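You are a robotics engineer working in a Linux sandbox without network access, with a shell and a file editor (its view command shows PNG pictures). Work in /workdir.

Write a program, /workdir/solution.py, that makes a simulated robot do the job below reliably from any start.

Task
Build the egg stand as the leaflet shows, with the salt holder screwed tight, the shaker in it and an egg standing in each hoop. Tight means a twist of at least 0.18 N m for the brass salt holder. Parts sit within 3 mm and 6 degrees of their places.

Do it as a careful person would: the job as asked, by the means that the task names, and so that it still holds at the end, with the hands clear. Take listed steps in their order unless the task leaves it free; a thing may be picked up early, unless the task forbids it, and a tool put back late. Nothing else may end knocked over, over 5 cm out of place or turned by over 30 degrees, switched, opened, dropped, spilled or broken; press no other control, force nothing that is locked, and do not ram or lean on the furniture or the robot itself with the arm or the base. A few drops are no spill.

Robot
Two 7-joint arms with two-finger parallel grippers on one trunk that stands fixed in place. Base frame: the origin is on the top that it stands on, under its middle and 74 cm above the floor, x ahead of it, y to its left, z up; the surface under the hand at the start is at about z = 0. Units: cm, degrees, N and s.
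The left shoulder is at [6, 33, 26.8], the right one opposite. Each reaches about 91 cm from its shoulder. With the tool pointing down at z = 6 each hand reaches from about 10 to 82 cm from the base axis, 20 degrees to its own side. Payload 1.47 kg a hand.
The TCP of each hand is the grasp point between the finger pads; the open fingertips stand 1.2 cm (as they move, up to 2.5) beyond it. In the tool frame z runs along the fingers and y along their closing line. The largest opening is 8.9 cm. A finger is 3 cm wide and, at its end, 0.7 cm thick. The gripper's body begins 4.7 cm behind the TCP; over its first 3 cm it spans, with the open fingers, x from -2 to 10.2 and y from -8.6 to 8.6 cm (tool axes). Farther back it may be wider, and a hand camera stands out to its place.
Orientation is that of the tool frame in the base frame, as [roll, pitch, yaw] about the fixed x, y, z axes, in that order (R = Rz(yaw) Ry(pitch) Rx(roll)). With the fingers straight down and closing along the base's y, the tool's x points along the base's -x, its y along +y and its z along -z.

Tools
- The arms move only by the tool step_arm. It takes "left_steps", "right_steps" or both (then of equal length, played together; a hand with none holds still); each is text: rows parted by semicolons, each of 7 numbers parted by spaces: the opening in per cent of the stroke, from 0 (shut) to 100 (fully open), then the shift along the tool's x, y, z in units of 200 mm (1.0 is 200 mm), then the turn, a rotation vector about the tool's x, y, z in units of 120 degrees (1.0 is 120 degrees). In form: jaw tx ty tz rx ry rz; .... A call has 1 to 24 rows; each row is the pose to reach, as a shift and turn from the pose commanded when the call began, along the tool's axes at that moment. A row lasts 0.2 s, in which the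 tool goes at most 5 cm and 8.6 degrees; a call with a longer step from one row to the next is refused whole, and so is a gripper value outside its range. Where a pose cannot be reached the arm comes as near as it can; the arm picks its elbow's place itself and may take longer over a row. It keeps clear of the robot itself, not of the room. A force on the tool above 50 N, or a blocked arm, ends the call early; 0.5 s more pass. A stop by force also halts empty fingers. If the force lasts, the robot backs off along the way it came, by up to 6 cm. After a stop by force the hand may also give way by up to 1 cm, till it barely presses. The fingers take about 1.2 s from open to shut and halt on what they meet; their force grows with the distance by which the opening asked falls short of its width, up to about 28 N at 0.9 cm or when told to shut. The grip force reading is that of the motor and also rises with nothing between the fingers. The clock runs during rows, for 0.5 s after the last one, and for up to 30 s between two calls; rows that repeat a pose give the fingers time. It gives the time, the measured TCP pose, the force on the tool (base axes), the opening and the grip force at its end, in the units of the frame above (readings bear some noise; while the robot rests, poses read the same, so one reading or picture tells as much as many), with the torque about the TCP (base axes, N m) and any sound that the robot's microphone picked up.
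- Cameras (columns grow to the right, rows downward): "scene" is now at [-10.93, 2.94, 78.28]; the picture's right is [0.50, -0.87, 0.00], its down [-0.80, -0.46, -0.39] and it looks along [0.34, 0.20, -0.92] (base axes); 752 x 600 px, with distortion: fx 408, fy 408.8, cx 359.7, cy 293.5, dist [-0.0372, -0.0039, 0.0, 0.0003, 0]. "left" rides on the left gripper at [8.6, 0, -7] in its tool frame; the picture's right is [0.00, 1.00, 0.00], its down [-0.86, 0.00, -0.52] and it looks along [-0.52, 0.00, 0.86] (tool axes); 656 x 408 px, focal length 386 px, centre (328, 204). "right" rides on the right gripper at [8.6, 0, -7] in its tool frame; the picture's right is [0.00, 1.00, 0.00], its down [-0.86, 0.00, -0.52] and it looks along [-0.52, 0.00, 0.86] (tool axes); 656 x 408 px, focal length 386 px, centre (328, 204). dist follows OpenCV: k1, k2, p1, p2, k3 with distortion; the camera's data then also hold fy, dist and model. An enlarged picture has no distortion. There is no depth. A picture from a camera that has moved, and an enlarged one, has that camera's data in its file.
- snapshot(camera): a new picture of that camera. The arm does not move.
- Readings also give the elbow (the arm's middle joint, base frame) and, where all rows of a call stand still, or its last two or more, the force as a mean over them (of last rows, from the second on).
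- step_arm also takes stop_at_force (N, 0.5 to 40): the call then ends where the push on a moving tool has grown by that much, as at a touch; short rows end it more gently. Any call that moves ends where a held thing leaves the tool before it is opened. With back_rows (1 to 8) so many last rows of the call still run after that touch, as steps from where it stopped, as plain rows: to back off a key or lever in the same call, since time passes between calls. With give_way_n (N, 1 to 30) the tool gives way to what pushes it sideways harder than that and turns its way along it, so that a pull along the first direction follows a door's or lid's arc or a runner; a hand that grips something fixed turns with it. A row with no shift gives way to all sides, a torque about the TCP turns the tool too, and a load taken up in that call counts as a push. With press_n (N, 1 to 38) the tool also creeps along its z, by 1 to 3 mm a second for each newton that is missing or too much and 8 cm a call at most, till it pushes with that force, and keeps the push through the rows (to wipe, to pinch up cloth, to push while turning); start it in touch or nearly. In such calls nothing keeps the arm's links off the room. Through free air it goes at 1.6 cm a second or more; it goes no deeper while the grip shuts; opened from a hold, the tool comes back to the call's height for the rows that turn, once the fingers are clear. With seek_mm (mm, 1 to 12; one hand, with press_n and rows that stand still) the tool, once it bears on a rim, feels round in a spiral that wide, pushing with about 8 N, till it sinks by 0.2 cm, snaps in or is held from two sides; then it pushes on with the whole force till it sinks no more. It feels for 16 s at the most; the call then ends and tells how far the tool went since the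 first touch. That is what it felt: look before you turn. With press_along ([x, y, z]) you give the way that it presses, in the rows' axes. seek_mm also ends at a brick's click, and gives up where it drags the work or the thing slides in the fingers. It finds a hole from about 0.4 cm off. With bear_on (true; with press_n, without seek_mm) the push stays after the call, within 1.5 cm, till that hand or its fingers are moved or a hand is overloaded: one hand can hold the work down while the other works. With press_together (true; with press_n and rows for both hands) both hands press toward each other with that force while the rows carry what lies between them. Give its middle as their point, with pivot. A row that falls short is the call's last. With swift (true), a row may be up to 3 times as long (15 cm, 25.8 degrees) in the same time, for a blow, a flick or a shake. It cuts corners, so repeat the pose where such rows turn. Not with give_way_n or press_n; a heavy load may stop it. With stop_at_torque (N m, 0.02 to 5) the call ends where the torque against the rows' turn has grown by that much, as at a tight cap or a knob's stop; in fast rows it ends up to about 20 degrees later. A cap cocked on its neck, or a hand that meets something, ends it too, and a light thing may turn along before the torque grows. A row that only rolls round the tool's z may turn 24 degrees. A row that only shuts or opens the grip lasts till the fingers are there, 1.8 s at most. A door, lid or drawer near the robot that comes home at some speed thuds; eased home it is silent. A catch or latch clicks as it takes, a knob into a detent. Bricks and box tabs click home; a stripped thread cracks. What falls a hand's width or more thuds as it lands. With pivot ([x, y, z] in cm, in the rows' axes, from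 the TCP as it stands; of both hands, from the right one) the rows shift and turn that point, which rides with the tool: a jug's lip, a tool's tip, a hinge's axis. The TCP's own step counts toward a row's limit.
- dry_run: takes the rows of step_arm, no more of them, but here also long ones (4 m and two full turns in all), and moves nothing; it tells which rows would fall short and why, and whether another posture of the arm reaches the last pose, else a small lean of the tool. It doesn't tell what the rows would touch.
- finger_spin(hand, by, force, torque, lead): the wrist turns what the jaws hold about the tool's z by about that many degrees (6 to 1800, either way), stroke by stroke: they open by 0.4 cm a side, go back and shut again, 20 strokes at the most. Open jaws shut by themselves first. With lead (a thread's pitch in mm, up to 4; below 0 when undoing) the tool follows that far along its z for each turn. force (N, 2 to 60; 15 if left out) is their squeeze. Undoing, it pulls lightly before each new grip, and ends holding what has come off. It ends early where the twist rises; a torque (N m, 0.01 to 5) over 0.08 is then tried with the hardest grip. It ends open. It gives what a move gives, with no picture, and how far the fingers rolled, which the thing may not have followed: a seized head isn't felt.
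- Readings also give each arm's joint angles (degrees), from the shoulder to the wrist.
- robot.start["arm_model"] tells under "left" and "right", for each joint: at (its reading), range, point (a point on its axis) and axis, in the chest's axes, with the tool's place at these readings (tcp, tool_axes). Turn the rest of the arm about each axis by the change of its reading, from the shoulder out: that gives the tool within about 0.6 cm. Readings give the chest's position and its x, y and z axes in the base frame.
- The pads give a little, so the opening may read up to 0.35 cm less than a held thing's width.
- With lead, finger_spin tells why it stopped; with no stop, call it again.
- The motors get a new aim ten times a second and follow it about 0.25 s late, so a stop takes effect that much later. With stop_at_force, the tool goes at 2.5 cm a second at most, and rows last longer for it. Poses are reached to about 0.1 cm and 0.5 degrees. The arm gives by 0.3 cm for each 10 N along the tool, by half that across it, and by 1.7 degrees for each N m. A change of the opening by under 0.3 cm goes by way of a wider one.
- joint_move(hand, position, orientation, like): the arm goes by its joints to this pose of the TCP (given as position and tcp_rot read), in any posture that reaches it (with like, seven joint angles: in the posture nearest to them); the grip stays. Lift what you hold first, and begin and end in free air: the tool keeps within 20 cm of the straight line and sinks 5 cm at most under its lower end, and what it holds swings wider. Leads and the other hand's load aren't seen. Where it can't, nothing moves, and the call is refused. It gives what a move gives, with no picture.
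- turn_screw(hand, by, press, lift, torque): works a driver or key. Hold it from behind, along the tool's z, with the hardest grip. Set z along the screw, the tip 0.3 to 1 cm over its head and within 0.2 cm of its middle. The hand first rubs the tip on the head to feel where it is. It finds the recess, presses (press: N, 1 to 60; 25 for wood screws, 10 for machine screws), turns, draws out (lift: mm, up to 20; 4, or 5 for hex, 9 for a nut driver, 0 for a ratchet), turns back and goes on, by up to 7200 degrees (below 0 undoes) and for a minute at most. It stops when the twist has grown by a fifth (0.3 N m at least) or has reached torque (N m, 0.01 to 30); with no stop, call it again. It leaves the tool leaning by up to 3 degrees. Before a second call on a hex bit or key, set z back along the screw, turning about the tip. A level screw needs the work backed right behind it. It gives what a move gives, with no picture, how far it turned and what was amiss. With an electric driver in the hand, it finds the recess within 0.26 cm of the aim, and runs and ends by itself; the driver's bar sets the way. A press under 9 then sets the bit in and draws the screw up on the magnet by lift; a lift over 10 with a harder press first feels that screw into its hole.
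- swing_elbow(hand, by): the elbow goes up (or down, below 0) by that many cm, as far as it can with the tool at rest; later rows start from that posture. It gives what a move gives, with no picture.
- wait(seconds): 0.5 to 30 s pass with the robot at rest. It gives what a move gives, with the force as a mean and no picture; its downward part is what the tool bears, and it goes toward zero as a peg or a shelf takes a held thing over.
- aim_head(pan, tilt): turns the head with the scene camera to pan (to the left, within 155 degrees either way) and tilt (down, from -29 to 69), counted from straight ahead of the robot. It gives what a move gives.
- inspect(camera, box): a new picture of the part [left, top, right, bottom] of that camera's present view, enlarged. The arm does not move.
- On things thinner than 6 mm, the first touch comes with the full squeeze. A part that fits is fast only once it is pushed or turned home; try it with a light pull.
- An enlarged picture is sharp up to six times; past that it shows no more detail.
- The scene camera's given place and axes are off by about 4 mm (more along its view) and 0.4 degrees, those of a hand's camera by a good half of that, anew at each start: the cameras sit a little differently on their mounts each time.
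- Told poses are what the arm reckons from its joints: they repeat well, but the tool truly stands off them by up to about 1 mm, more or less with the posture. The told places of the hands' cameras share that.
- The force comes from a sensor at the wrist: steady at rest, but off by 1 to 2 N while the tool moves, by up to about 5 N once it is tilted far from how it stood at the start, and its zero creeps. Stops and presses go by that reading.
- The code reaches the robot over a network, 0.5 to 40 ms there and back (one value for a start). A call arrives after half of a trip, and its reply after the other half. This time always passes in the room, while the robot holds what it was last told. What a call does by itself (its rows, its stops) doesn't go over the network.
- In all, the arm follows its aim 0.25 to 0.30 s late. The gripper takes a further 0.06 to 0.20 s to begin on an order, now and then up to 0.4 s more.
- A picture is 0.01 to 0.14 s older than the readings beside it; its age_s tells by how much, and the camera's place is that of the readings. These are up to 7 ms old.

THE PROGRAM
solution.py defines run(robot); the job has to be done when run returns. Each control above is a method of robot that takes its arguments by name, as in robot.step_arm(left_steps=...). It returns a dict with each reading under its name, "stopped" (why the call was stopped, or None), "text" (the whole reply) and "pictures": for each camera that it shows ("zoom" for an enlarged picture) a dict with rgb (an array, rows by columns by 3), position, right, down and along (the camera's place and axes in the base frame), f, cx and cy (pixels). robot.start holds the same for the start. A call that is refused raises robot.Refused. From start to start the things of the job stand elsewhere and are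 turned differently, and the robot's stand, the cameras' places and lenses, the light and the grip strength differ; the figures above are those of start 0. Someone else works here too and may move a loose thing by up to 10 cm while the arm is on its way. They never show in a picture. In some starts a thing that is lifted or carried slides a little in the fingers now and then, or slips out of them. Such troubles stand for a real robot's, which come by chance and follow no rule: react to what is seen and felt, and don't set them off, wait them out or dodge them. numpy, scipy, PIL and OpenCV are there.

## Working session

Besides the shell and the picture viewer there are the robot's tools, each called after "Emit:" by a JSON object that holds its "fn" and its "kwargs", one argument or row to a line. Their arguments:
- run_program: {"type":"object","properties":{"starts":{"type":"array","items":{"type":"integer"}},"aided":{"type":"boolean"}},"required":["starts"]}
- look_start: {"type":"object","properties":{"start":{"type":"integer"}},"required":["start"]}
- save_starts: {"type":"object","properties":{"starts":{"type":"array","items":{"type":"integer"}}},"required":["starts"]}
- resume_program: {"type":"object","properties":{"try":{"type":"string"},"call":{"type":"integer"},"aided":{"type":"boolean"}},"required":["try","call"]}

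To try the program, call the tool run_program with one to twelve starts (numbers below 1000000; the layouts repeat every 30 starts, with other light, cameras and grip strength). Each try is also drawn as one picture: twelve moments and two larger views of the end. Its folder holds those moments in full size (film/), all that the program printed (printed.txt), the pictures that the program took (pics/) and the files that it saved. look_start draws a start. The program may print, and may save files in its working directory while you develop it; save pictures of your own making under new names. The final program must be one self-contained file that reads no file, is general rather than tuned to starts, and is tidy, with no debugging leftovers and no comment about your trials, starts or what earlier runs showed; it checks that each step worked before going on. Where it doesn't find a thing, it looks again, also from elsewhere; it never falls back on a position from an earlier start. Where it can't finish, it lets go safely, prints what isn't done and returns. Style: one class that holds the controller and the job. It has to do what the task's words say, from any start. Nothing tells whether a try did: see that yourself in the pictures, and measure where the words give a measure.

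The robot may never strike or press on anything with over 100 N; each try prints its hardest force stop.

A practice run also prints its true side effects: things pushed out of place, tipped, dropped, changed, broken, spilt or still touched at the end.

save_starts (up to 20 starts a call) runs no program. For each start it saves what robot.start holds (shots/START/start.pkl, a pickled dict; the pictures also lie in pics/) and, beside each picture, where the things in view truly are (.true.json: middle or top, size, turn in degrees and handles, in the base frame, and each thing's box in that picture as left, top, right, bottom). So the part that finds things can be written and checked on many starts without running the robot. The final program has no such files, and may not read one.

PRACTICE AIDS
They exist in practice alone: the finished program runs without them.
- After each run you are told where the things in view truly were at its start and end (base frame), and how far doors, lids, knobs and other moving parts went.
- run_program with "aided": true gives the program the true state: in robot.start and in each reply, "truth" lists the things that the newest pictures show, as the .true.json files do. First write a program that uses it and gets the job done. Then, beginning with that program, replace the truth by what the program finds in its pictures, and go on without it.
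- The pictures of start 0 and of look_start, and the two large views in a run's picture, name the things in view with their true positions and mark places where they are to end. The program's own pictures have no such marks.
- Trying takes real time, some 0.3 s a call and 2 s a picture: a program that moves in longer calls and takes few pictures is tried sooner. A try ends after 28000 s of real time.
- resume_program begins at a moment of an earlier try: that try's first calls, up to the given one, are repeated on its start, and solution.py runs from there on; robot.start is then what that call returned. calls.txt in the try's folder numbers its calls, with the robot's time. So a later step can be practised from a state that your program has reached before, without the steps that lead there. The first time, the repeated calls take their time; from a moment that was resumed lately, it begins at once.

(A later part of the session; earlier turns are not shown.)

Emit:
{"fn": "run_program", "kwargs": {
  "starts": [300,301,302,303,304,305,306,307,308,309,310,311]
}}

```text
start 300: the program ran to its end; ended at 851 s after 433 calls; force stops 0; side effects: none; picture: runs/024_start300/film.png
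truly, at the start (base frame, cm): egg stand foot middle [24.3, 9.6, 6.5], turned -88.0 degrees; short brass stem middle [12.3, 9.5, 1.7], turned -12.0 degrees; egg carrier middle [24.4, -9.0, 0.9], turned 178.0 degrees; long black stem middle [6.5, 10.5, 2.3], turned -70.0 degrees; blue salt shaker middle [11.2, -2.1, 3.2], turned -179.0 degrees; boiled egg middle [20.4, 20.8, 2.9], turned 166.0 degrees; boiled egg middle [24.6, 50.9, 2.9], turned -1.0 degrees; boiled egg middle [-1.3, 18.8, 2.9], turned 107.0 degrees; boiled egg middle [10.5, 19.4, 2.9], turned 129.0 degrees; brass salt holder middle [9.8, -12.1, 1.8], turned -61.0 degrees; egg stand leaflet middle [48.7, 18.8, 13.3], turned -91.0 degrees; pulp egg flat middle [22.0, 38.0, 0.9], turned -90.0 degrees
truly, at the end (base frame, cm): egg stand foot middle [24.3, 9.6, 6.5], turned -88.0 degrees; short brass stem middle [24.3, 9.6, 3.9], turned 68.0 degrees; egg carrier middle [24.3, 9.6, 6.5], turned 166.0 degrees; long black stem middle [24.3, 9.7, 9.7], turned -125.0 degrees; blue salt shaker middle [24.3, 9.7, 16.8], turned -156.0 degrees; boiled egg middle [22.6, 15.6, 7.7], turned 57.0 degrees; boiled egg middle [20.0, 5.1, 7.7], turned -144.0 degrees; boiled egg middle [26.0, 3.7, 7.7], turned 60.0 degrees; boiled egg middle [18.3, 11.1, 7.7], turned 4.0 degrees; boiled egg middle [30.3, 8.1, 7.7], turned 131.0 degrees; boiled egg middle [28.6, 14.1, 7.7], turned -77.0 degrees; brass salt holder middle [24.3, 9.6, 13.8], turned -80.0 degrees; peg board middle [16.0, -63.5, 1.0], turned -90.0 degrees; beer tap leaflet middle [51.9, -66.0, 13.3], turned -90.0 degrees
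Setback: the brass stem slipped out of the fingers.
Setback: the stand is not where it was.
The egg stand is built.

start 301: the program ran to its end; ended at 757 s after 380 calls; force stops 0; side effects: none; picture: runs/024_start301/film.png
truly, at the start (base frame, cm): egg stand foot middle [28.9, 16.0, 6.5], turned -85.0 degrees; short brass stem middle [15.6, -0.7, 1.7], turned -99.0 degrees; egg carrier middle [37.5, -5.5, 0.9], turned -49.0 degrees; long black stem middle [7.5, -13.0, 2.3], turned -62.0 degrees; boiled egg middle [26.9, 28.7, 2.9], turned 53.0 degrees; boiled egg middle [49.0, 42.9, 2.9], turned -109.0 degrees; boiled egg middle [46.5, 52.7, 2.9], turned 23.0 degrees; boiled egg middle [43.2, 16.8, 2.9], turned 66.0 degrees; boiled egg middle [46.4, 25.4, 2.9], turned -52.0 degrees; brass salt holder middle [14.0, 24.2, 1.8], turned -141.0 degrees; egg stand leaflet middle [61.5, 16.2, 13.3], turned -91.0 degrees; pulp egg flat middle [32.0, 43.0, 0.9], turned -90.0 degrees; yellow scrap tray middle [43.0, -26.0, 1.3], turned -90.0 degrees; worn brown seal middle [33.0, -29.0, 0.4], turned -90.0 degrees
truly, at the end (base frame, cm): egg stand foot middle [28.9, 16.0, 6.5], turned -87.0 degrees; short brass stem middle [28.8, 16.0, 3.9], turned -69.0 degrees; egg carrier middle [28.8, 16.0, 6.5], turned -2.0 degrees; long black stem middle [28.9, 15.9, 9.7], turned -98.0 degrees; blue salt shaker middle [28.8, 16.0, 16.8], turned -127.0 degrees; boiled egg middle [25.9, 21.5, 7.7], turned -156.0 degrees; boiled egg middle [31.7, 10.5, 7.7], turned 132.0 degrees; boiled egg middle [25.5, 10.8, 7.7], turned -119.0 degrees; boiled egg middle [35.0, 15.8, 7.7], turned 65.0 degrees; boiled egg middle [22.6, 16.2, 7.7], turned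 64.0 degrees; boiled egg middle [32.1, 21.2, 7.7], turned -3.0 degrees; brass salt holder middle [28.9, 16.0, 13.8], turned 32.0 degrees; peg board middle [26.0, -58.5, 1.0], turned -90.0 degrees; clear globe middle [23.0, -101.0, 4.6], turned -90.0 degrees
The egg stand is built.

start 302: the program ran to its end; ended at 724 s after 371 calls; force stops 0; side effects: none; picture: runs/024_start302/film.png
truly, at the start (base frame, cm): egg stand foot middle [35.0, 18.4, 6.5], turned -78.0 degrees; short brass stem middle [48.0, 6.8, 1.7], turned -31.0 degrees; egg carrier middle [28.5, -2.3, 0.9], turned -87.0 degrees; boiled egg middle [17.3, 48.9, 2.9], turned -94.0 degrees; boiled egg middle [18.4, 31.8, 2.9], turned -156.0 degrees; boiled egg middle [17.0, 18.0, 2.9], turned 64.0 degrees; boiled egg middle [36.2, 31.6, 2.9], turned 100.0 degrees; boiled egg middle [30.3, 56.8, 2.9], turned -24.0 degrees; boiled egg middle [53.0, 45.2, 2.9], turned -150.0 degrees; brass salt holder middle [27.1, -18.7, 1.8], turned -99.0 degrees; pulp egg flat middle [32.0, 43.0, 0.9], turned -90.0 degrees; egg stand leaflet middle [61.9, 17.0, 13.3], turned -90.0 degrees; yellow scrap tray middle [43.0, -26.0, 1.3], turned -90.0 degrees
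truly, at the end (base frame, cm): egg stand foot middle [35.0, 18.5, 6.5], turned -78.0 degrees; short brass stem middle [35.0, 18.6, 3.9], turned 23.0 degrees; egg carrier middle [34.9, 18.5, 6.5], turned -105.0 degrees; long black stem middle [35.0, 18.5, 9.7], turned 107.0 degrees; blue salt shaker middle [34.9, 18.4, 16.8], turned 111.0 degrees; boiled egg middle [36.5, 24.4, 7.7], turned -145.0 degrees; boiled egg middle [39.3, 14.1, 7.7], turned -156.0 degrees; boiled egg middle [28.9, 16.9, 7.7], turned 53.0 degrees; boiled egg middle [30.6, 22.9, 7.7], turned 120.0 degrees; boiled egg middle [40.9, 20.1, 7.7], turned -53.0 degrees; boiled egg middle [33.3, 12.5, 7.7], turned 108.0 degrees; brass salt holder middle [35.0, 18.5, 13.8], turned -107.0 degrees; peg board middle [26.0, -58.5, 1.0], turned -90.0 degrees; clear globe middle [23.0, -101.0, 4.6], turned -90.0 degrees
Setback: the fingers did not close on the carrier.
The egg stand is built.

start 303: the program ran to its end; ended at 677 s after 341 calls; force stops 0; side effects: none; picture: runs/024_start303/film.png
truly, at the start (base frame, cm): egg stand foot middle [34.8, -2.8, 6.5], turned -90.0 degrees; egg carrier middle [39.3, -21.3, 0.9], turned 94.0 degrees; long black stem middle [27.2, -37.6, 2.3], turned -148.0 degrees; blue salt shaker middle [29.0, 11.1, 3.2], turned 97.0 degrees; boiled egg middle [9.7, 10.9, 2.9], turned -64.0 degrees; boiled egg middle [38.0, 9.4, 2.9], turned -108.0 degrees; boiled egg middle [15.5, 27.3, 2.9], turned -157.0 degrees; boiled egg middle [45.2, 11.9, 2.9], turned 2.0 degrees; boiled egg middle [46.3, -0.1, 2.9], turned 160.0 degrees; yellow scrap tray middle [43.0, -46.0, 1.3], turned -90.0 degrees; egg stand leaflet middle [61.6, -5.2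, 13.3], turned -90.0 degrees; pulp egg flat middle [32.0, 23.0, 0.9], turned -90.0 degrees
truly, at the end (base frame, cm): egg stand foot middle [34.7, -2.8, 6.5], turned -90.0 degrees; egg carrier middle [34.7, -2.8, 6.5], turned 133.0 degrees; long black stem middle [34.7, -2.8, 9.7], turned 176.0 degrees; blue salt shaker middle [34.8, -2.7, 16.8], turned 71.0 degrees; boiled egg middle [39.0, -7.3, 7.7], turned -124.0 degrees; boiled egg middle [32.9, -8.7, 7.7], turned 55.0 degrees; boiled egg middle [30.5, 1.7, 7.7], turned -78.0 degrees; boiled egg middle [36.5, 3.2, 7.7], turned -50.0 degrees; boiled egg middle [28.7, -4.2, 7.7], turned -27.0 degrees; boiled egg middle [40.8, -1.3, 7.7], turned 143.0 degrees; brass salt holder middle [34.7, -2.8, 13.8], turned 7.0 degrees; peg board middle [26.0, -78.5, 1.0], turned -90.0 degrees
The egg stand is built.

start 304: the program ran to its end; ended at 744 s after 363 calls; force stops 0; side effects: none; picture: runs/024_start304/film.png
truly, at the start (base frame, cm): egg stand foot middle [35.1, 17.6, 6.5], turned -157.0 degrees; short brass stem middle [11.4, -1.0, 1.7], turned -161.0 degrees; egg carrier middle [31.4, -2.3, 0.9], turned -87.0 degrees; long black stem middle [15.5, 22.8, 2.3], turned 116.0 degrees; blue salt shaker middle [20.7, 17.2, 3.2], turned -110.0 degrees; boiled egg middle [5.0, 43.0, 2.9], turned 135.0 degrees; boiled egg middle [46.3, 56.6, 2.9], turned -137.0 degrees; boiled egg middle [6.7, 20.1, 2.9], turned 13.0 degrees; boiled egg middle [26.9, 32.1, 2.9], turned -11.0 degrees; brass salt holder middle [17.9, -6.2, 1.8], turned -89.0 degrees; egg stand leaflet middle [56.9, 22.0, 13.3], turned -90.0 degrees; pulp egg flat middle [27.0, 48.0, 0.9], turned -90.0 degrees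; yellow scrap tray middle [38.0, -21.0, 1.3], turned -90.0 degrees; worn brown seal middle [28.0, -24.0, 0.4], turned -90.0 degrees
truly, at the end (base frame, cm): egg stand foot middle [34.9, 17.6, 6.5], turned -159.0 degrees; short brass stem middle [34.9, 17.7, 3.9], turned -159.0 degrees; egg carrier middle [34.9, 17.6, 6.5], turned -39.0 degrees; long black stem middle [34.9, 17.6, 9.7], turned 87.0 degrees; blue salt shaker middle [35.0, 17.6, 16.8], turned -141.0 degrees; boiled egg middle [34.0, 11.4, 7.7], turned -35.0 degrees; boiled egg middle [35.9, 23.7, 7.7], turned -151.0 degrees; boiled egg middle [40.7, 19.8, 7.7], turned -139.0 degrees; boiled egg middle [29.2, 15.3, 7.7], turned -146.0 degrees; boiled egg middle [30.1, 21.5, 7.7], turned -97.0 degrees; boiled egg middle [39.7, 13.7, 7.7], turned -43.0 degrees; brass salt holder middle [34.9, 17.6, 13.8], turned -70.0 degrees; clear globe middle [18.0, -96.0, 4.6], turned -90.0 degrees; peg board middle [21.0, -53.5, 1.0], turned -90.0 degrees
The egg stand is built.

start 305: the program ran to its end; ended at 744 s after 377 calls; force stops 0; side effects: none; picture: runs/024_start305/film.png
truly, at the start (base frame, cm): egg stand foot middle [34.1, -5.7, 6.5], turned 166.0 degrees; short brass stem middle [8.8, -20.9, 1.7], turned -7.0 degrees; egg carrier middle [40.3, -26.0, 0.9], turned 80.0 degrees; long black stem middle [17.5, 3.4, 2.3], turned 66.0 degrees; blue salt shaker middle [40.3, 11.1, 3.2], turned 62.0 degrees; boiled egg middle [57.8, 40.8, 2.2], turned -52.0 degrees; boiled egg middle [17.0, -4.9, 2.9], turned 155.0 degrees; boiled egg middle [32.6, 34.9, 2.9], turned 0.0 degrees; boiled egg middle [5.0, 16.6, 2.9], turned -164.0 degrees; boiled egg middle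 [47.4, 4.5, 2.9], turned 131.0 degrees; boiled egg middle [23.2, 10.6, 2.9], turned -19.0 degrees; brass salt holder middle [24.3, -19.6, 1.8], turned -176.0 degrees; pulp egg flat middle [33.2, 22.8, 0.9], turned -95.0 degrees; egg stand leaflet middle [61.9, -3.0, 13.3], turned -90.0 degrees; yellow scrap tray middle [43.0, -46.0, 1.3], turned -90.0 degrees; worn brown seal middle [33.0, -49.0, 0.4], turned -90.0 degrees
truly, at the end (base frame, cm): egg stand foot middle [34.0, -5.6, 6.5], turned 167.0 degrees; short brass stem middle [34.0, -5.6, 3.9], turned -7.0 degrees; egg carrier middle [34.0, -5.7, 6.5], turned 75.0 degrees; long black stem middle [34.1, -5.7, 9.7], turned 49.0 degrees; blue salt shaker middle [34.1, -5.7, 16.8], turned 69.0 degrees; boiled egg middle [35.6, 0.3, 7.7], turned 170.0 degrees; boiled egg middle [28.1, -7.3, 7.7], turned 20.0 degrees; boiled egg middle [29.6, -1.3, 7.7], turned 169.0 degrees; boiled egg middle [40.0, -4.0, 7.7], turned -169.0 degrees; boiled egg middle [32.5, -11.7, 7.7], turned 149.0 degrees; boiled egg middle [38.4, -10.0, 7.7], turned -28.0 degrees; brass salt holder middle [34.0, -5.6, 13.8], turned 155.0 degrees; peg board middle [26.0, -78.5, 1.0], turned -90.0 degrees
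The egg stand is built.

start 306: the program ran to its end; ended at 884 s after 467 calls; force stops 0; side effects: none; picture: runs/024_start306/film.png
truly, at the start (base frame, cm): egg stand foot middle [34.2, 26.6, 6.5], turned -89.0 degrees; short brass stem middle [27.8, -4.2, 1.7], turned -73.0 degrees; egg carrier middle [39.4, 5.5, 0.9], turned 93.0 degrees; long black stem middle [26.4, 8.9, 2.3], turned -105.0 degrees; blue salt shaker middle [50.0, 53.4, 3.2], turned -104.0 degrees; boiled egg middle [23.3, 18.6, 2.9], turned 13.0 degrees; boiled egg middle [46.4, 36.2, 2.9], turned -55.0 degrees; boiled egg middle [34.7, 41.0, 2.9], turned -54.0 degrees; boiled egg middle [33.3, 66.4, 2.9], turned 80.0 degrees; brass salt holder middle [15.5, 0.6, 1.8], turned 102.0 degrees; pulp egg flat middle [32.0, 53.0, 0.9], turned -90.0 degrees; yellow scrap tray middle [43.0, -16.0, 1.3], turned -90.0 degrees; worn brown seal middle [33.0, -19.0, 0.4], turned -90.0 degrees; egg stand leaflet middle [61.9, 27.0, 13.3], turned -90.0 degrees; new red seal middle [25.0, -19.0, 0.4], turned -90.0 degrees
truly, at the end (base frame, cm): egg stand foot middle [34.2, 26.6, 6.5], turned -89.0 degrees; short brass stem middle [34.2, 26.6, 3.9], turned -127.0 degrees; egg carrier middle [34.2, 26.6, 6.5], turned 143.0 degrees; long black stem middle [34.2, 26.6, 9.7], turned -75.0 degrees; blue salt shaker middle [34.2, 26.6, 16.8], turned -174.0 degrees; boiled egg middle [28.5, 24.1, 7.7], turned 1.0 degrees; boiled egg middle [40.0, 29.0, 7.7], turned 111.0 degrees; boiled egg middle [39.2, 22.8, 7.7], turned -136.0 degrees; boiled egg middle [35.0, 32.7, 7.7], turned -60.0 degrees; boiled egg middle [33.4, 20.4, 7.7], turned 3.0 degrees; boiled egg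 middle [29.3, 30.3, 7.7], turned 63.0 degrees; brass salt holder middle [34.2, 26.6, 13.8], turned 90.0 degrees; clear globe middle [23.0, -91.0, 4.6], turned -90.0 degrees
Setback: the fingers did not close on the holder.
Setback: the egg does not go down.
The egg stand is built.

start 307: the program ran to its end; ended at 831 s after 422 calls; force stops 0; side effects: none; picture: runs/024_start307/film.png
truly, at the start (base frame, cm): egg stand foot middle [31.8, 0.0, 6.5], turned 114.0 degrees; short brass stem middle [26.9, 14.5, 1.7], turned 71.0 degrees; egg carrier middle [31.6, -20.0, 0.9], turned -8.0 degrees; long black stem middle [18.4, -15.8, 2.3], turned -45.0 degrees; blue salt shaker middle [46.0, 4.3, 3.2], turned -62.0 degrees; boiled egg middle [43.5, 20.2, 2.9], turned -33.0 degrees; boiled egg middle [35.7, 34.0, 3.0], turned 4.0 degrees; boiled egg middle [31.3, 48.4, 2.9], turned 86.0 degrees; boiled egg middle [16.4, 32.1, 2.9], turned 33.0 degrees; boiled egg middle [45.7, 43.9, 2.9], turned -91.0 degrees; boiled egg middle [47.8, 31.8, 2.9], turned -76.0 degrees; brass salt holder middle [19.4, 14.9, 1.8], turned -175.0 degrees; yellow scrap tray middle [43.0, -36.0, 1.3], turned -90.0 degrees; pulp egg flat middle [32.1, 33.1, 0.9], turned -90.0 degrees; beer tap leaflet middle [61.9, -71.0, 13.3], turned -90.0 degrees; egg stand leaflet middle [61.9, 7.0, 13.3], turned -90.0 degrees
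truly, at the end (base frame, cm): egg stand foot middle [31.8, 0.0, 6.5], turned 114.0 degrees; short brass stem middle [31.7, -0.1, 3.9], turned 23.0 degrees; egg carrier middle [31.8, 0.0, 6.5], turned -30.0 degrees; long black stem middle [31.8, 0.0, 9.7], turned -31.0 degrees; blue salt shaker middle [31.8, 0.0, 16.8], turned -57.0 degrees; boiled egg middle [26.4, 3.1, 7.7], turned -102.0 degrees; boiled egg middle [37.1, 3.0, 7.7], turned 177.0 degrees; boiled egg middle [26.4, -3.1, 7.7], turned -49.0 degrees; boiled egg middle [31.8, 6.2, 7.7], turned 74.0 degrees; boiled egg middle [37.1, -3.2, 7.7], turned -129.0 degrees; boiled egg middle [31.7, -6.2, 7.7], turned -178.0 degrees; brass salt holder middle [31.8, 0.0, 13.8], turned 136.0 degrees; peg board middle [26.0, -68.5, 1.0], turned -90.0 degrees
Setback: the egg is held fast.
The egg stand is built.

start 308: the program ran to its end; ended at 777 s after 412 calls; force stops 0; side effects: none; picture: runs/024_start308/film.png
truly, at the start (base frame, cm): egg stand foot middle [37.5, 18.0, 6.5], turned 91.0 degrees; short brass stem middle [23.9, 12.3, 1.7], turned -91.0 degrees; egg carrier middle [34.0, -1.3, 0.9], turned -175.0 degrees; long black stem middle [20.0, 17.2, 2.3], turned -158.0 degrees; boiled egg middle [25.7, 28.2, 2.9], turned 136.0 degrees; boiled egg middle [27.7, 37.7, 2.9], turned -133.0 degrees; boiled egg middle [12.4, 11.7, 2.9], turned -177.0 degrees; boiled egg middle [40.4, 47.8, 2.9], turned 73.0 degrees; boiled egg middle [39.4, 30.7, 2.9], turned -142.0 degrees; brass salt holder middle [20.2, -18.4, 1.8], turned -28.0 degrees; pulp egg flat middle [27.0, 48.0, 0.9], turned -90.0 degrees; egg stand leaflet middle [56.9, 22.0, 13.3], turned -90.0 degrees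; yellow scrap tray middle [38.0, -21.0, 1.3], turned -90.0 degrees
truly, at the end (base frame, cm): egg stand foot middle [37.4, 18.0, 6.5], turned 92.0 degrees; short brass stem middle [37.4, 18.0, 3.9], turned -112.0 degrees; egg carrier middle [37.4, 18.0, 6.5], turned 151.0 degrees; long black stem middle [37.4, 18.0, 9.7], turned 159.0 degrees; blue salt shaker middle [37.4, 18.0, 16.8], turned -163.0 degrees; boiled egg middle [32.1, 14.8, 7.7], turned 119.0 degrees; boiled egg middle [37.5, 11.8, 7.7], turned -137.0 degrees; boiled egg middle [37.3, 24.2, 7.7], turned -18.0 degrees; boiled egg middle [42.8, 15.0, 7.7], turned -58.0 degrees; boiled egg middle [31.9, 21.0, 7.7], turned -39.0 degrees; boiled egg middle [42.7, 21.2, 7.7], turned 79.0 degrees; brass salt holder middle [37.4, 18.0, 13.8], turned 41.0 degrees; clear globe middle [18.0, -96.0, 4.6], turned -90.0 degrees; peg board middle [21.0, -53.5, 1.0], turned -90.0 degrees
The egg stand is built.

start 309: the program ran to its end; ended at 767 s after 387 calls; force stops 0; side effects: none; picture: runs/024_start309/film.png
truly, at the start (base frame, cm): egg stand foot middle [28.8, 13.9, 6.5], turned -18.0 degrees; short brass stem middle [6.9, -3.3, 1.7], turned -9.0 degrees; egg carrier middle [25.4, -16.4, 0.9], turned -90.0 degrees; long black stem middle [27.4, -3.9, 2.3], turned 63.0 degrees; blue salt shaker middle [20.6, 0.7, 3.2], turned 75.0 degrees; boiled egg middle [25.8, 31.6, 3.2], turned -149.0 degrees; boiled egg middle [1.8, 19.7, 2.9], turned 148.0 degrees; boiled egg middle [14.5, 14.3, 2.9], turned 92.0 degrees; boiled egg middle [27.9, 46.8, 2.9], turned 29.0 degrees; boiled egg middle [41.1, 37.3, 2.9], turned 57.0 degrees; boiled egg middle [9.0, 3.0,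 2.9], turned 46.0 degrees; brass salt holder middle [7.8, -21.0, 1.8], turned 127.0 degrees; egg stand leaflet middle [49.8, 8.8, 13.3], turned -91.0 degrees; pulp egg flat middle [23.1, 31.8, 0.9], turned -95.0 degrees
truly, at the end (base frame, cm): egg stand foot middle [28.7, 13.9, 6.5], turned -19.0 degrees; short brass stem middle [28.7, 14.0, 3.9], turned -7.0 degrees; egg carrier middle [28.7, 13.9, 6.5], turned -75.0 degrees; long black stem middle [28.8, 14.0, 9.7], turned 32.0 degrees; blue salt shaker middle [28.8, 13.9, 16.8], turned 89.0 degrees; boiled egg middle [27.1, 19.9, 7.7], turned -92.0 degrees; boiled egg middle [30.3, 7.9, 7.7], turned 110.0 degrees; boiled egg middle [22.7, 15.5, 7.7], turned -38.0 degrees; boiled egg middle [24.3, 9.6, 7.7], turned -81.0 degrees; boiled egg middle [34.7, 12.3, 7.7], turned -30.0 degrees; boiled egg middle [33.1, 18.3, 7.7], turned 27.0 degrees; brass salt holder middle [28.7, 13.9, 13.8], turned 38.0 degrees; peg board middle [16.0, -68.5, 1.0], turned -90.0 degrees; beer tap leaflet middle [51.9, -71.0, 13.3], turned -90.0 degrees
The egg stand is built.

start 310: the program ran to its end; ended at 1325 s after 736 calls; force stops 0; side effects: none; picture: runs/024_start310/film.png
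truly, at the start (base frame, cm): egg stand foot middle [40.2, 27.3, 6.5], turned 102.0 degrees; short brass stem middle [23.6, 29.9, 1.7], turned -105.0 degrees; egg carrier middle [39.9, 7.2, 0.9], turned -102.0 degrees; long black stem middle [20.9, 22.1, 2.3], turned 148.0 degrees; blue salt shaker middle [21.9, 15.8, 3.2], turned 114.0 degrees; boiled egg middle [34.0, 41.0, 2.9], turned -98.0 degrees; boiled egg middle [27.6, 23.9, 2.9], turned 46.0 degrees; boiled egg middle [16.4, 33.5, 2.9], turned -145.0 degrees; boiled egg middle [10.6, 48.4, 2.9], turned -77.0 degrees; boiled egg middle [49.0, 53.3, 2.9], turned 179.0 degrees; boiled egg middle [33.7, 67.5, 2.9], turned -46.0 degrees; pulp egg flat middle [32.0, 53.0, 0.9], turned -90.0 degrees; yellow scrap tray middle [43.0, -16.0, 1.3], turned -90.0 degrees; beer tap leaflet middle [61.9, -51.0, 13.3], turned -90.0 degrees; egg stand leaflet middle [60.5, 26.8, 13.3], turned -89.0 degrees; peg board middle [26.0, -48.5, 1.0], turned -90.0 degrees
truly, at the end (base frame, cm): egg stand foot middle [40.2, 27.3, 6.5], turned 103.0 degrees; short brass stem middle [40.2, 27.3, 3.9], turned -117.0 degrees; egg carrier middle [40.2, 27.3, 6.5], turned -67.0 degrees; long black stem middle [40.2, 27.3, 9.7], turned 117.0 degrees; blue salt shaker middle [40.2, 27.3, 16.8], turned 49.0 degrees; boiled egg middle [42.6, 21.6, 7.7], turned -107.0 degrees; boiled egg middle [34.1, 28.0, 7.7], turned 72.0 degrees; boiled egg middle [15.8, 30.2, 2.2], turned 174.0 degrees; boiled egg middle [36.5, 22.3, 7.7], turned 94.0 degrees; boiled egg middle [46.4, 26.5, 7.7], turned 108.0 degrees; boiled egg middle [44.0, 32.2, 7.7], turned 87.0 degrees; brass salt holder middle [40.2, 27.3, 13.8], turned -163.0 degrees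; clear globe middle [23.0, -91.0, 4.6], turned -90.0 degrees
Setback: the carrier does not go down.
Setback: the shaker is not where it was seen.
Setback: the egg is held fast.
Giving up: the egg could not be fitted.
Not fitted: 1 x egg.

start 311: the program ran to its end; ended at 695 s after 349 calls; force stops 0; side effects: none; picture: runs/024_start311/film.png
truly, at the start (base frame, cm): egg stand foot middle [38.4, 5.2, 6.5], turned -172.0 degrees; short brass stem middle [14.3, -17.9, 1.7], turned 173.0 degrees; egg carrier middle [38.7, -16.4, 0.9], turned 59.0 degrees; long black stem middle [20.2, -2.2, 2.3], turned 25.0 degrees; blue salt shaker middle [14.1, 4.4, 3.2], turned 147.0 degrees; boiled egg middle [46.9, 41.1, 2.9], turned -27.0 degrees; boiled egg middle [9.1, 15.0, 2.9], turned 34.0 degrees; boiled egg middle [16.5, 20.5, 2.9], turned -81.0 degrees; boiled egg middle [42.1, 21.8, 2.9], turned 76.0 degrees; boiled egg middle [51.5, 32.9, 2.9], turned -133.0 degrees; boiled egg middle [31.7, 21.0, 2.9], turned 69.0 degrees; brass salt holder middle [21.8, 13.1, 1.8], turned 121.0 degrees; egg stand leaflet middle [61.9, 7.0, 13.3], turned -90.0 degrees; pulp egg flat middle [32.0, 33.0, 0.9], turned -90.0 degrees; yellow scrap tray middle [43.0, -36.0, 1.3], turned -90.0 degrees
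truly, at the end (base frame, cm): egg stand foot middle [38.4, 5.2, 6.5], turned -172.0 degrees; short brass stem middle [38.3, 5.2, 3.9], turned -179.0 degrees; egg carrier middle [38.4, 5.2, 6.5], turned 44.0 degrees; long black stem middle [38.4, 5.1, 9.7], turned 50.0 degrees; blue salt shaker middle [38.5, 5.2, 16.8], turned 82.0 degrees; boiled egg middle [33.9, 0.9, 7.7], turned -78.0 degrees; boiled egg middle [37.0, 11.2, 7.7], turned 128.0 degrees; boiled egg middle [44.4, 3.5, 7.7], turned -155.0 degrees; boiled egg middle [32.5, 6.9, 7.7], turned 25.0 degrees; boiled egg middle [39.9, -0.8, 7.7], turned 87.0 degrees; boiled egg middle [42.9, 9.5, 7.7], turned 16.0 degrees; brass salt holder middle [38.4, 5.2, 13.8], turned 100.0 degrees; peg board middle [26.0, -68.5, 1.0], turned -90.0 degrees
Setback: the shaker is not where it was seen.
The egg stand is built.
```

```bash
cd /workdir; ls runs/024_start310 runs/024_start310/pics | head -20; cat runs/024_start310/printed.txt; wc -l runs/024_start310/calls.txt; sed -n 1,6p runs/024_start310/calls.txt | cut -c1-250
```

```text
runs/024_start310:
calls.txt
film
film.png
pics
printed.txt
solution.py

runs/024_start310/pics:
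000_left.json
000_left.png
000_right.json
000_right.png
000_scene.json
000_scene.png
010_left.json
010_left.png
012_left.json
012_left.png
016_left.json
Setback: the carrier does not go down.
Setback: the shaker is not where it was seen.
Setback: the egg is held fast.
Giving up: the egg could not be fitted.
Not fitted: 1 x egg.
733 runs/024_start310/calls.txt
1 1.4 s step_arm
2 2.8 s step_arm
3 5.1 s joint_move
4 7.5 s joint_move
5 9.9 s joint_move
6 11.5 s joint_move
```

```bash
cd /workdir && cat src/g_job.py
```

```text
# ---------------------------------------------------------------- the job

# The parts in the leaflet's order: where their undersides go, in the foot's frame, and the height they come in at.
SPOTS = {"brass stem": [2.2 * UP], "carrier": [5.6 * UP], "black stem": [7.4 * UP], "holder": [12.0 * UP],
         "shaker": [13.7 * UP], "egg": list(HOOP_PLACES + 4.85 * UP)}
ON_ROD = ("brass stem", "carrier", "black stem", "holder")
HOVER = {**dict.fromkeys(ON_ROD, ROD_TOP + 3.0), "shaker": 18.0, "egg": 11.5}
CHECK_HEIGHT = {**dict.fromkeys(ON_ROD, ROD_TOP + 0.6), "shaker": 16.2, "egg": 6.2}
THREADED, THREAD_START = ROD_TOP - 0.5, 12.65       # heights of an underside that is on the rod, and on its thread
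THREAD_PITCH_MM, FIRST_TURN = 1.25, 110.0           # the first turn is made without letting go
TIGHT = 0.28                                        # N m
TALL, CLUTTER = 27.0, 2.7                           # heights taken for unknown things far from the parts, and near
GIVE = 0.02                                         # cm that a seat is shifted for each N of sideways push
SURVEY_HEIGHT = 47.0
SURVEY = {"left": [(42, 48, -90), (12, 60, -90), (42, 18, -90), (18, 14, -60)],
          "right": [(18, -12, 60), (42, -6, 90), (40, -36, 90)]}
SWIVELS = np.array([0.0, 35.0, -35.0, 70.0, -70.0])
# Shifts of the tool (outward from its shoulder, sideways, up) by which a way may begin and end.
RETREATS = np.array([(0, 0, 5), (0, 0, 11), (0, 0, 18), (0, 0, 27), (8, 0, 3), (8, 0, 12), (-8, 0, 12), (-8, 0, 22),
                     (12, 0, 27), (-16, 0, 30)], float)
JOINT_SWEEP = np.array([0.6, 0.6, 0.4, 0.5, 0.2, 0.2, 0.1])


class EggStandBuilder:
    """Drives the two arms, one at a time, and builds the stand. A step that fails raises RuntimeError."""

    def __init__(self, robot):
        self.robot = robot
        self.now = dict(robot.start)
        chest = np.array(self.now["chest position"], float)
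        self.arms = [Record(name=hand, chain=arm_chain(self.now["arm_model"][hand], chest), mount=np.zeros(6),
                            wood=None, opening=FULL_OPENING, aim=None, held=None, unloaded=None, puts=0, way_out=[],
                            parked=False, rest=np.array(self.now[f"{hand}_joint angles"], float)) for hand in HANDS]
        self.leaflet = None
        self.stand = None
        self.fitted = []        # parts on the stand, in the foot's frame
        self.loose = []         # parts still to be fitted
        self.tight = False
        self.doubt = None       # a place that needs another look
        self.refuted = []       # sightings that a close look did not bear out
        self.shunned = []       # tool poses that did not work out
        self.surveys = 0
        self.detours = 0        # times that the part in work was set down on the table
        self.tall = np.zeros(MAP.shape[:2], bool)
        self.to_tall = np.zeros(MAP.shape[:2])
        self.to_clutter = np.zeros(MAP.shape[:2])

    # ------------------------------------------------------------ moving

    def call(self, arm, control, **arguments):
        """Uses one control of the robot and checks that nothing slipped; gives why it stopped early, or None."""
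        reply = getattr(self.robot, control)(**arguments)
        self.now.update(reply)
        if arm.held is not None and self.reading(arm, "width") < arm.opening + 0.12:
            lost, arm.held, arm.aim = from_frame(arm.held, *self.pose(arm)), None, None
            self.doubt = lost.origin
            raise RuntimeError(f"the {lost.kind} slipped out of the fingers")
        return reply["stopped"]

    def reading(self, arm, name):
        return np.array(self.now[f"{arm.name}_{name}"], float)

    def pose(self, arm):
        axes = Rotation.from_euler("xyz", self.reading(arm, "tcp_rot"), degrees=True).as_matrix()
        return self.reading(arm, "position"), axes

    def felt(self, arm):
        """The force on a resting tool."""
        self.call(arm, "wait", seconds=0.5)
        return self.reading(arm, "mean force")

    def other(self, arm):
        return self.arms[arm is self.arms[0]]

    def aim(self, arm):
        """The pose last commanded, or the measured one where the arm did not get there."""
        tcp, tool = self.pose(arm)
        if arm.aim is None or np.linalg.norm(arm.aim[0] - tcp) > 0.5 or np.trace(arm.aim[1].T @ tool) < 2.998:
            arm.aim = (tcp, tool)
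        return arm.aim

    def rows(self, arm, places, tool, step):
        """Rows for straight moves through places, turning to tool on the first leg; and the pose of each."""
        start, axes = self.aim(arm)
        twist = np.zeros(3) if tool is None else Rotation.from_matrix(axes.T @ tool).as_rotvec(degrees=True)
        rows = [np.zeros(6)]
        for place in np.atleast_2d(places):
            leg = np.concatenate([axes.T @ (place - start), twist]) - rows[-1]
            count = max(1, math.ceil(max(np.linalg.norm(leg[:3]) / step, np.linalg.norm(leg[3:]) / 5)))
            rows += list(rows[-1] + np.linspace(0, leg, count + 1)[1:])
        jaw = 100 * arm.opening / FULL_OPENING
        texts = [" ".join(f"{v:.6f}" for v in (jaw, *row[:3] / 20, *row[3:] / 120)) for row in rows[1:]]
        return texts, [(start + axes @ row[:3], axes @ turn(row[3:])) for row in rows[1:]]

    def glide(self, arm, places, tool=None, step=2.0, **limits):
        """Moves in straight lines through places; tells whether it got there without a stop."""
        for place in np.atleast_2d(places):
            while True:
                rows, poses = self.rows(arm, place, tool, step)
                stopped = self.call(arm, "step_arm", **{f"{arm.name}_steps": "; ".join(rows[:24])}, **limits)
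                arm.aim = None if stopped else poses[:24][-1]
                if stopped or np.linalg.norm(self.pose(arm)[0] - arm.aim[0]) > 1.0:
                    return False
                if len(rows) <= 24:
                    break
        return True

    def set_jaws(self, arm, opening):
        arm.opening = min(opening, FULL_OPENING)
        row = f"{100 * arm.opening / FULL_OPENING:.5f} 0 0 0 0 0 0"
        self.call(arm, "step_arm", **{f"{arm.name}_steps": "; ".join([row] * 3)})

    def can_glide(self, arm, places, tool):
        rows = "; ".join(self.rows(arm, places, tool, 4.0)[0])
        return "fall short" not in self.robot.dry_run(**{f"{arm.name}_steps": rows})["text"]

    def withdraw(self, arm):
        """Goes back up the way that the hand came down."""
        while arm.way_out:
            if arm.way_out[0][2] > self.pose(arm)[0][2]:
                self.glide(arm, arm.way_out[0])
            del arm.way_out[0]

    # ------------------------------------------------------------ keeping clear

    def on_stand(self):
        return [from_frame(thing, self.stand.origin, self.stand.axes) for thing in self.fitted]

    def things(self):
        return self.loose + ([] if self.stand is None else [self.stand] + self.on_stand())

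    def room_gap(self, arm, balls, ignore=None):
        """Least distance from the balls of each pose to all that stands about, the other arm at rest included."""
        columns = robot_columns() + [c for thing in self.things() if thing is not ignore for c in thing_columns(thing)]
        gap = column_gap(balls, columns)
        if self.leaflet is not None:
            gap = np.minimum(gap, leaflet_gap(balls, self.leaflet) - 1.0)
        cells, z, radius = map_cell(balls), balls[..., 2], balls[..., 3]
        tall = np.hypot(self.to_tall[cells], (z - TALL).clip(0)) - radius
        low = np.minimum(np.hypot(self.to_clutter[cells], (z - CLUTTER).clip(0)), z - 0.3) - radius
        low = np.where(radius > 0.9, low, 99.0)     # the fingers may go in among low things
        tcp, tool, joints, _ = forward(self.other(arm).chain, self.other(arm).rest)
        other_arm = np.concatenate([link_balls(joints), placed(BODY_BALLS[8:], tcp, tool)], 1)
        return np.min([gap, tall.min(1), low.min(1), gap_between(balls, other_arm) - 2.0], 0)

    def arm_gap(self, arm, postures):
        """Least distance from the links to the room, and from the hand to its own upper arm."""
        tcp, tool, joints, _ = forward(arm.chain, postures)
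        links = link_balls(joints)
        own = gap_between(np.concatenate([placed(BODY_BALLS[8:], tcp, tool), links[:, -1:]], 1), links[:, :3])
        return np.minimum(self.room_gap(arm, links[:, 3:]), own)

    def rate(self, arm, paths, tools, opening, ignore=None):
        """The cost of each straight path of the tool (inf if it can't be done), and the best posture to begin it."""
        count, stops = paths.shape[:2]
        balls = placed(hand_balls(opening), paths.reshape(-1, 3), np.repeat(tools, stops, 0))
        gap = self.room_gap(arm, balls, ignore).reshape(count, stops).min(1)
        costs, postures = np.full(count, np.inf), np.zeros((count, 7))
        free = np.flatnonzero(gap > 0.0)
        if len(free) == 0:
            return costs, postures
        index, swivel = np.repeat(free, len(SWIVELS)), np.tile(SWIVELS, len(free))
        first, good = postures_for(arm.chain, paths[index, 0], tools[index], swivel)
        last, also = inverse(arm.chain, paths[index, -1], tools[index], first, rounds=10)
        link_gap = np.minimum(self.arm_gap(arm, first), self.arm_gap(arm, last))
        room = np.minimum(joint_room(arm.chain, first), joint_room(arm.chain, last))
        stretch = np.maximum(first[:, 3], last[:, 3])
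        cost = (0.5 / (gap[index].clip(0, 2.0) + 0.1) + ramp(link_gap, 5.0, 0.0) + 2 * ramp(room, 25.0, 3.0)
                + 2 * ramp(stretch, 135.0, 165.0) + np.abs(swivel) / 140
                + np.abs(first - self.reading(arm, "joint angles")).max(1) / 900)
        cost[~good | ~also | (link_gap < 0.0) | (room < 3.0) | (np.abs(last - first).max(1) > 60.0)] = np.inf
        best = cost.reshape(-1, len(SWIVELS)).argmin(1) + len(SWIVELS) * np.arange(len(free))
        costs[free], postures[free] = cost[best], first[best]
        for name, tcp, tool in self.shunned:
            near = (np.linalg.norm(paths[:, -1] - tcp, axis=1) < 3.0) & (np.einsum("nij,ij->n", tools, tool) > 2.85)
            costs += 3.0 * near * (name == arm.name)
        return costs, postures

    def way_is_clear(self, arm, way, widening=0.05):
        """Whether the arm keeps clear while its joints go evenly through these postures.

        The room asked for is that at the way's ends, and grows by widening for each cm from them.
        """
        legs = [np.linspace(a, b, 2 + int(np.abs(b - a) @ JOINT_SWEEP)) for a, b in zip(way, way[1:])]
        postures = np.concatenate(legs)
        tcp, tool, _, _ = forward(arm.chain, postures)
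        balls = hand_balls(float(self.reading(arm, "width")))
        if arm.held is not None:
            balls = np.concatenate([balls, thing_balls(arm.held)])
        balls = placed(balls, tcp, tool)
        gap = np.minimum(self.room_gap(arm, balls), self.arm_gap(arm, postures) + 1.0)
        gone = np.append(0.0, np.cumsum(np.linalg.norm(np.diff(balls[..., :3], axis=0), axis=-1).max(1)))
        wanted = np.minimum(min(gap[0], 1.5) + widening * gone, min(gap[-1], 1.5) + widening * (gone[-1] - gone))
        return bool(np.all(gap > np.minimum(wanted - 0.3, 2.0)))

    def retreats(self, arm, posture):
        """The clear ways of one step from a posture, each with its length, and that of no step."""
        vias, usable = shifted_postures(arm.chain, posture, RETREATS)
        return [(0.0, [])] + [(np.linalg.norm(shift), [via]) for shift, via in zip(RETREATS[usable], vias[usable])
                              if self.way_is_clear(arm, [posture, via])]

    def find_way(self, arm, goal):
        """Postures that lead to goal, as low and direct as is clear; None if there is no way."""
        start = self.reading(arm, "joint angles")
        if self.way_is_clear(arm, [start, goal]):
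            return [start, goal]
        ups, downs = (self.retreats(arm, posture) for posture in (start, goal))
        for _, vias in sorted(((a + b, up + down) for a, up in ups for b, down in downs), key=lambda way: way[0]):
            if self.way_is_clear(arm, [start, *vias, goal]):
                return [start, *vias, goal]
        return self.explore(arm, start, goal)

    def explore(self, arm, start, goal):
        """Grows ways from both ends by steps of chance, mostly upward, till two of them can be joined."""
        chance, trees = np.random.default_rng(len(self.shunned)), ([[start]], [[goal]])
        for _ in range(250):
            side = int(len(trees[0]) * chance.uniform(0.5, 2.0) > len(trees[1]))
            way = trees[side][chance.integers(len(trees[side]))]
            toward = (trees[1 - side][0][0] - way[-1]) * chance.uniform(0.0, 0.5, 7) * (len(way) > 1)
            shift = chance.uniform([-10.0, -10.0, 0.0], [10.0, 10.0, 16.0], (1, 3))
            (via,), (usable,) = shifted_postures(arm.chain, way[-1] + toward, shift)
            if usable and self.way_is_clear(arm, [*way, via], 0.015):
                trees[side].append([*way, via])
                for rest in sorted(trees[1 - side], key=lambda rest: np.abs(rest[-1] - via) @ JOINT_SWEEP)[:2]:
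                    whole = [*way, via, *rest[::-1]][::1 - 2 * side]
                    if self.way_is_clear(arm, [via, rest[-1]]) and self.way_is_clear(arm, whole, 0.015):
                        return whole
        return None

    def travel(self, arm, goal, tcp, tool):
        """Goes by the joints to a pose, in the posture goal; tells whether it got there."""
        way = self.find_way(arm, goal)
        if way is None:
            return False
        arm.parked = False
        legs = [np.linspace(a, b, 2 + int(np.abs(b - a)[:6].max() / 60))[1:] for a, b in zip(way, way[1:])]
        postures = np.concatenate(legs)
        places, frames, _, _ = forward(arm.chain, postures)
        places[-1], frames[-1] = tcp, tool
        for place, frame, posture in zip(places, frames, postures):
            try:
                if self.call(arm, "joint_move", hand=arm.name, position=place.tolist(), like=posture.tolist(),
                             orientation=Rotation.from_matrix(frame).as_euler("xyz", degrees=True).tolist()):
                    arm.aim = None
                    return False
            except self.robot.Refused:
                return False
            arm.aim = (place, frame)
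        return True

    def go_to_any(self, arm, tcps, tools, costs, postures):
        """Goes to the cheapest of some rated poses that it can; gives its index, or None if none is reached."""
        costs = costs.copy()
        for _ in range(5):
            best = int(np.argmin(costs))
            if not np.isfinite(costs[best]):
                break
            if self.travel(arm, postures[best], tcps[best], tools[best]):
                return best
            costs += 3.0 * (np.abs(postures - postures[best]).max(1) < 35.0)
            costs[best] = np.inf
        return None

    def reach_any(self, arm, tcps, tools, extra):
        """Goes to the handiest of some poses, each with an extra cost; gives its index, or None."""
        costs, postures = self.rate(arm, tcps[:, None], tools, float(self.reading(arm, "width")))
        return self.go_to_any(arm, tcps, tools, costs + extra, postures)

    def park(self, arm):
        """Takes an arm out of the way, high up at its own side."""
        if not arm.parked:
            side = SIDE[arm.name]
            places = np.array([[21.0, side * 75, 40.0], [26.0, side * 70, 44.0], [18.0, side * 68, 48.0]])
            tools = tool_axes(side * np.array([-20.0, -40.0, -90.0]))
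            if self.reach_any(arm, places, tools, np.array([0, 2, 3])) is None:
                raise RuntimeError(f"the {arm.name} arm finds no way out")
            arm.parked, arm.rest = True, self.reading(arm, "joint angles")
```

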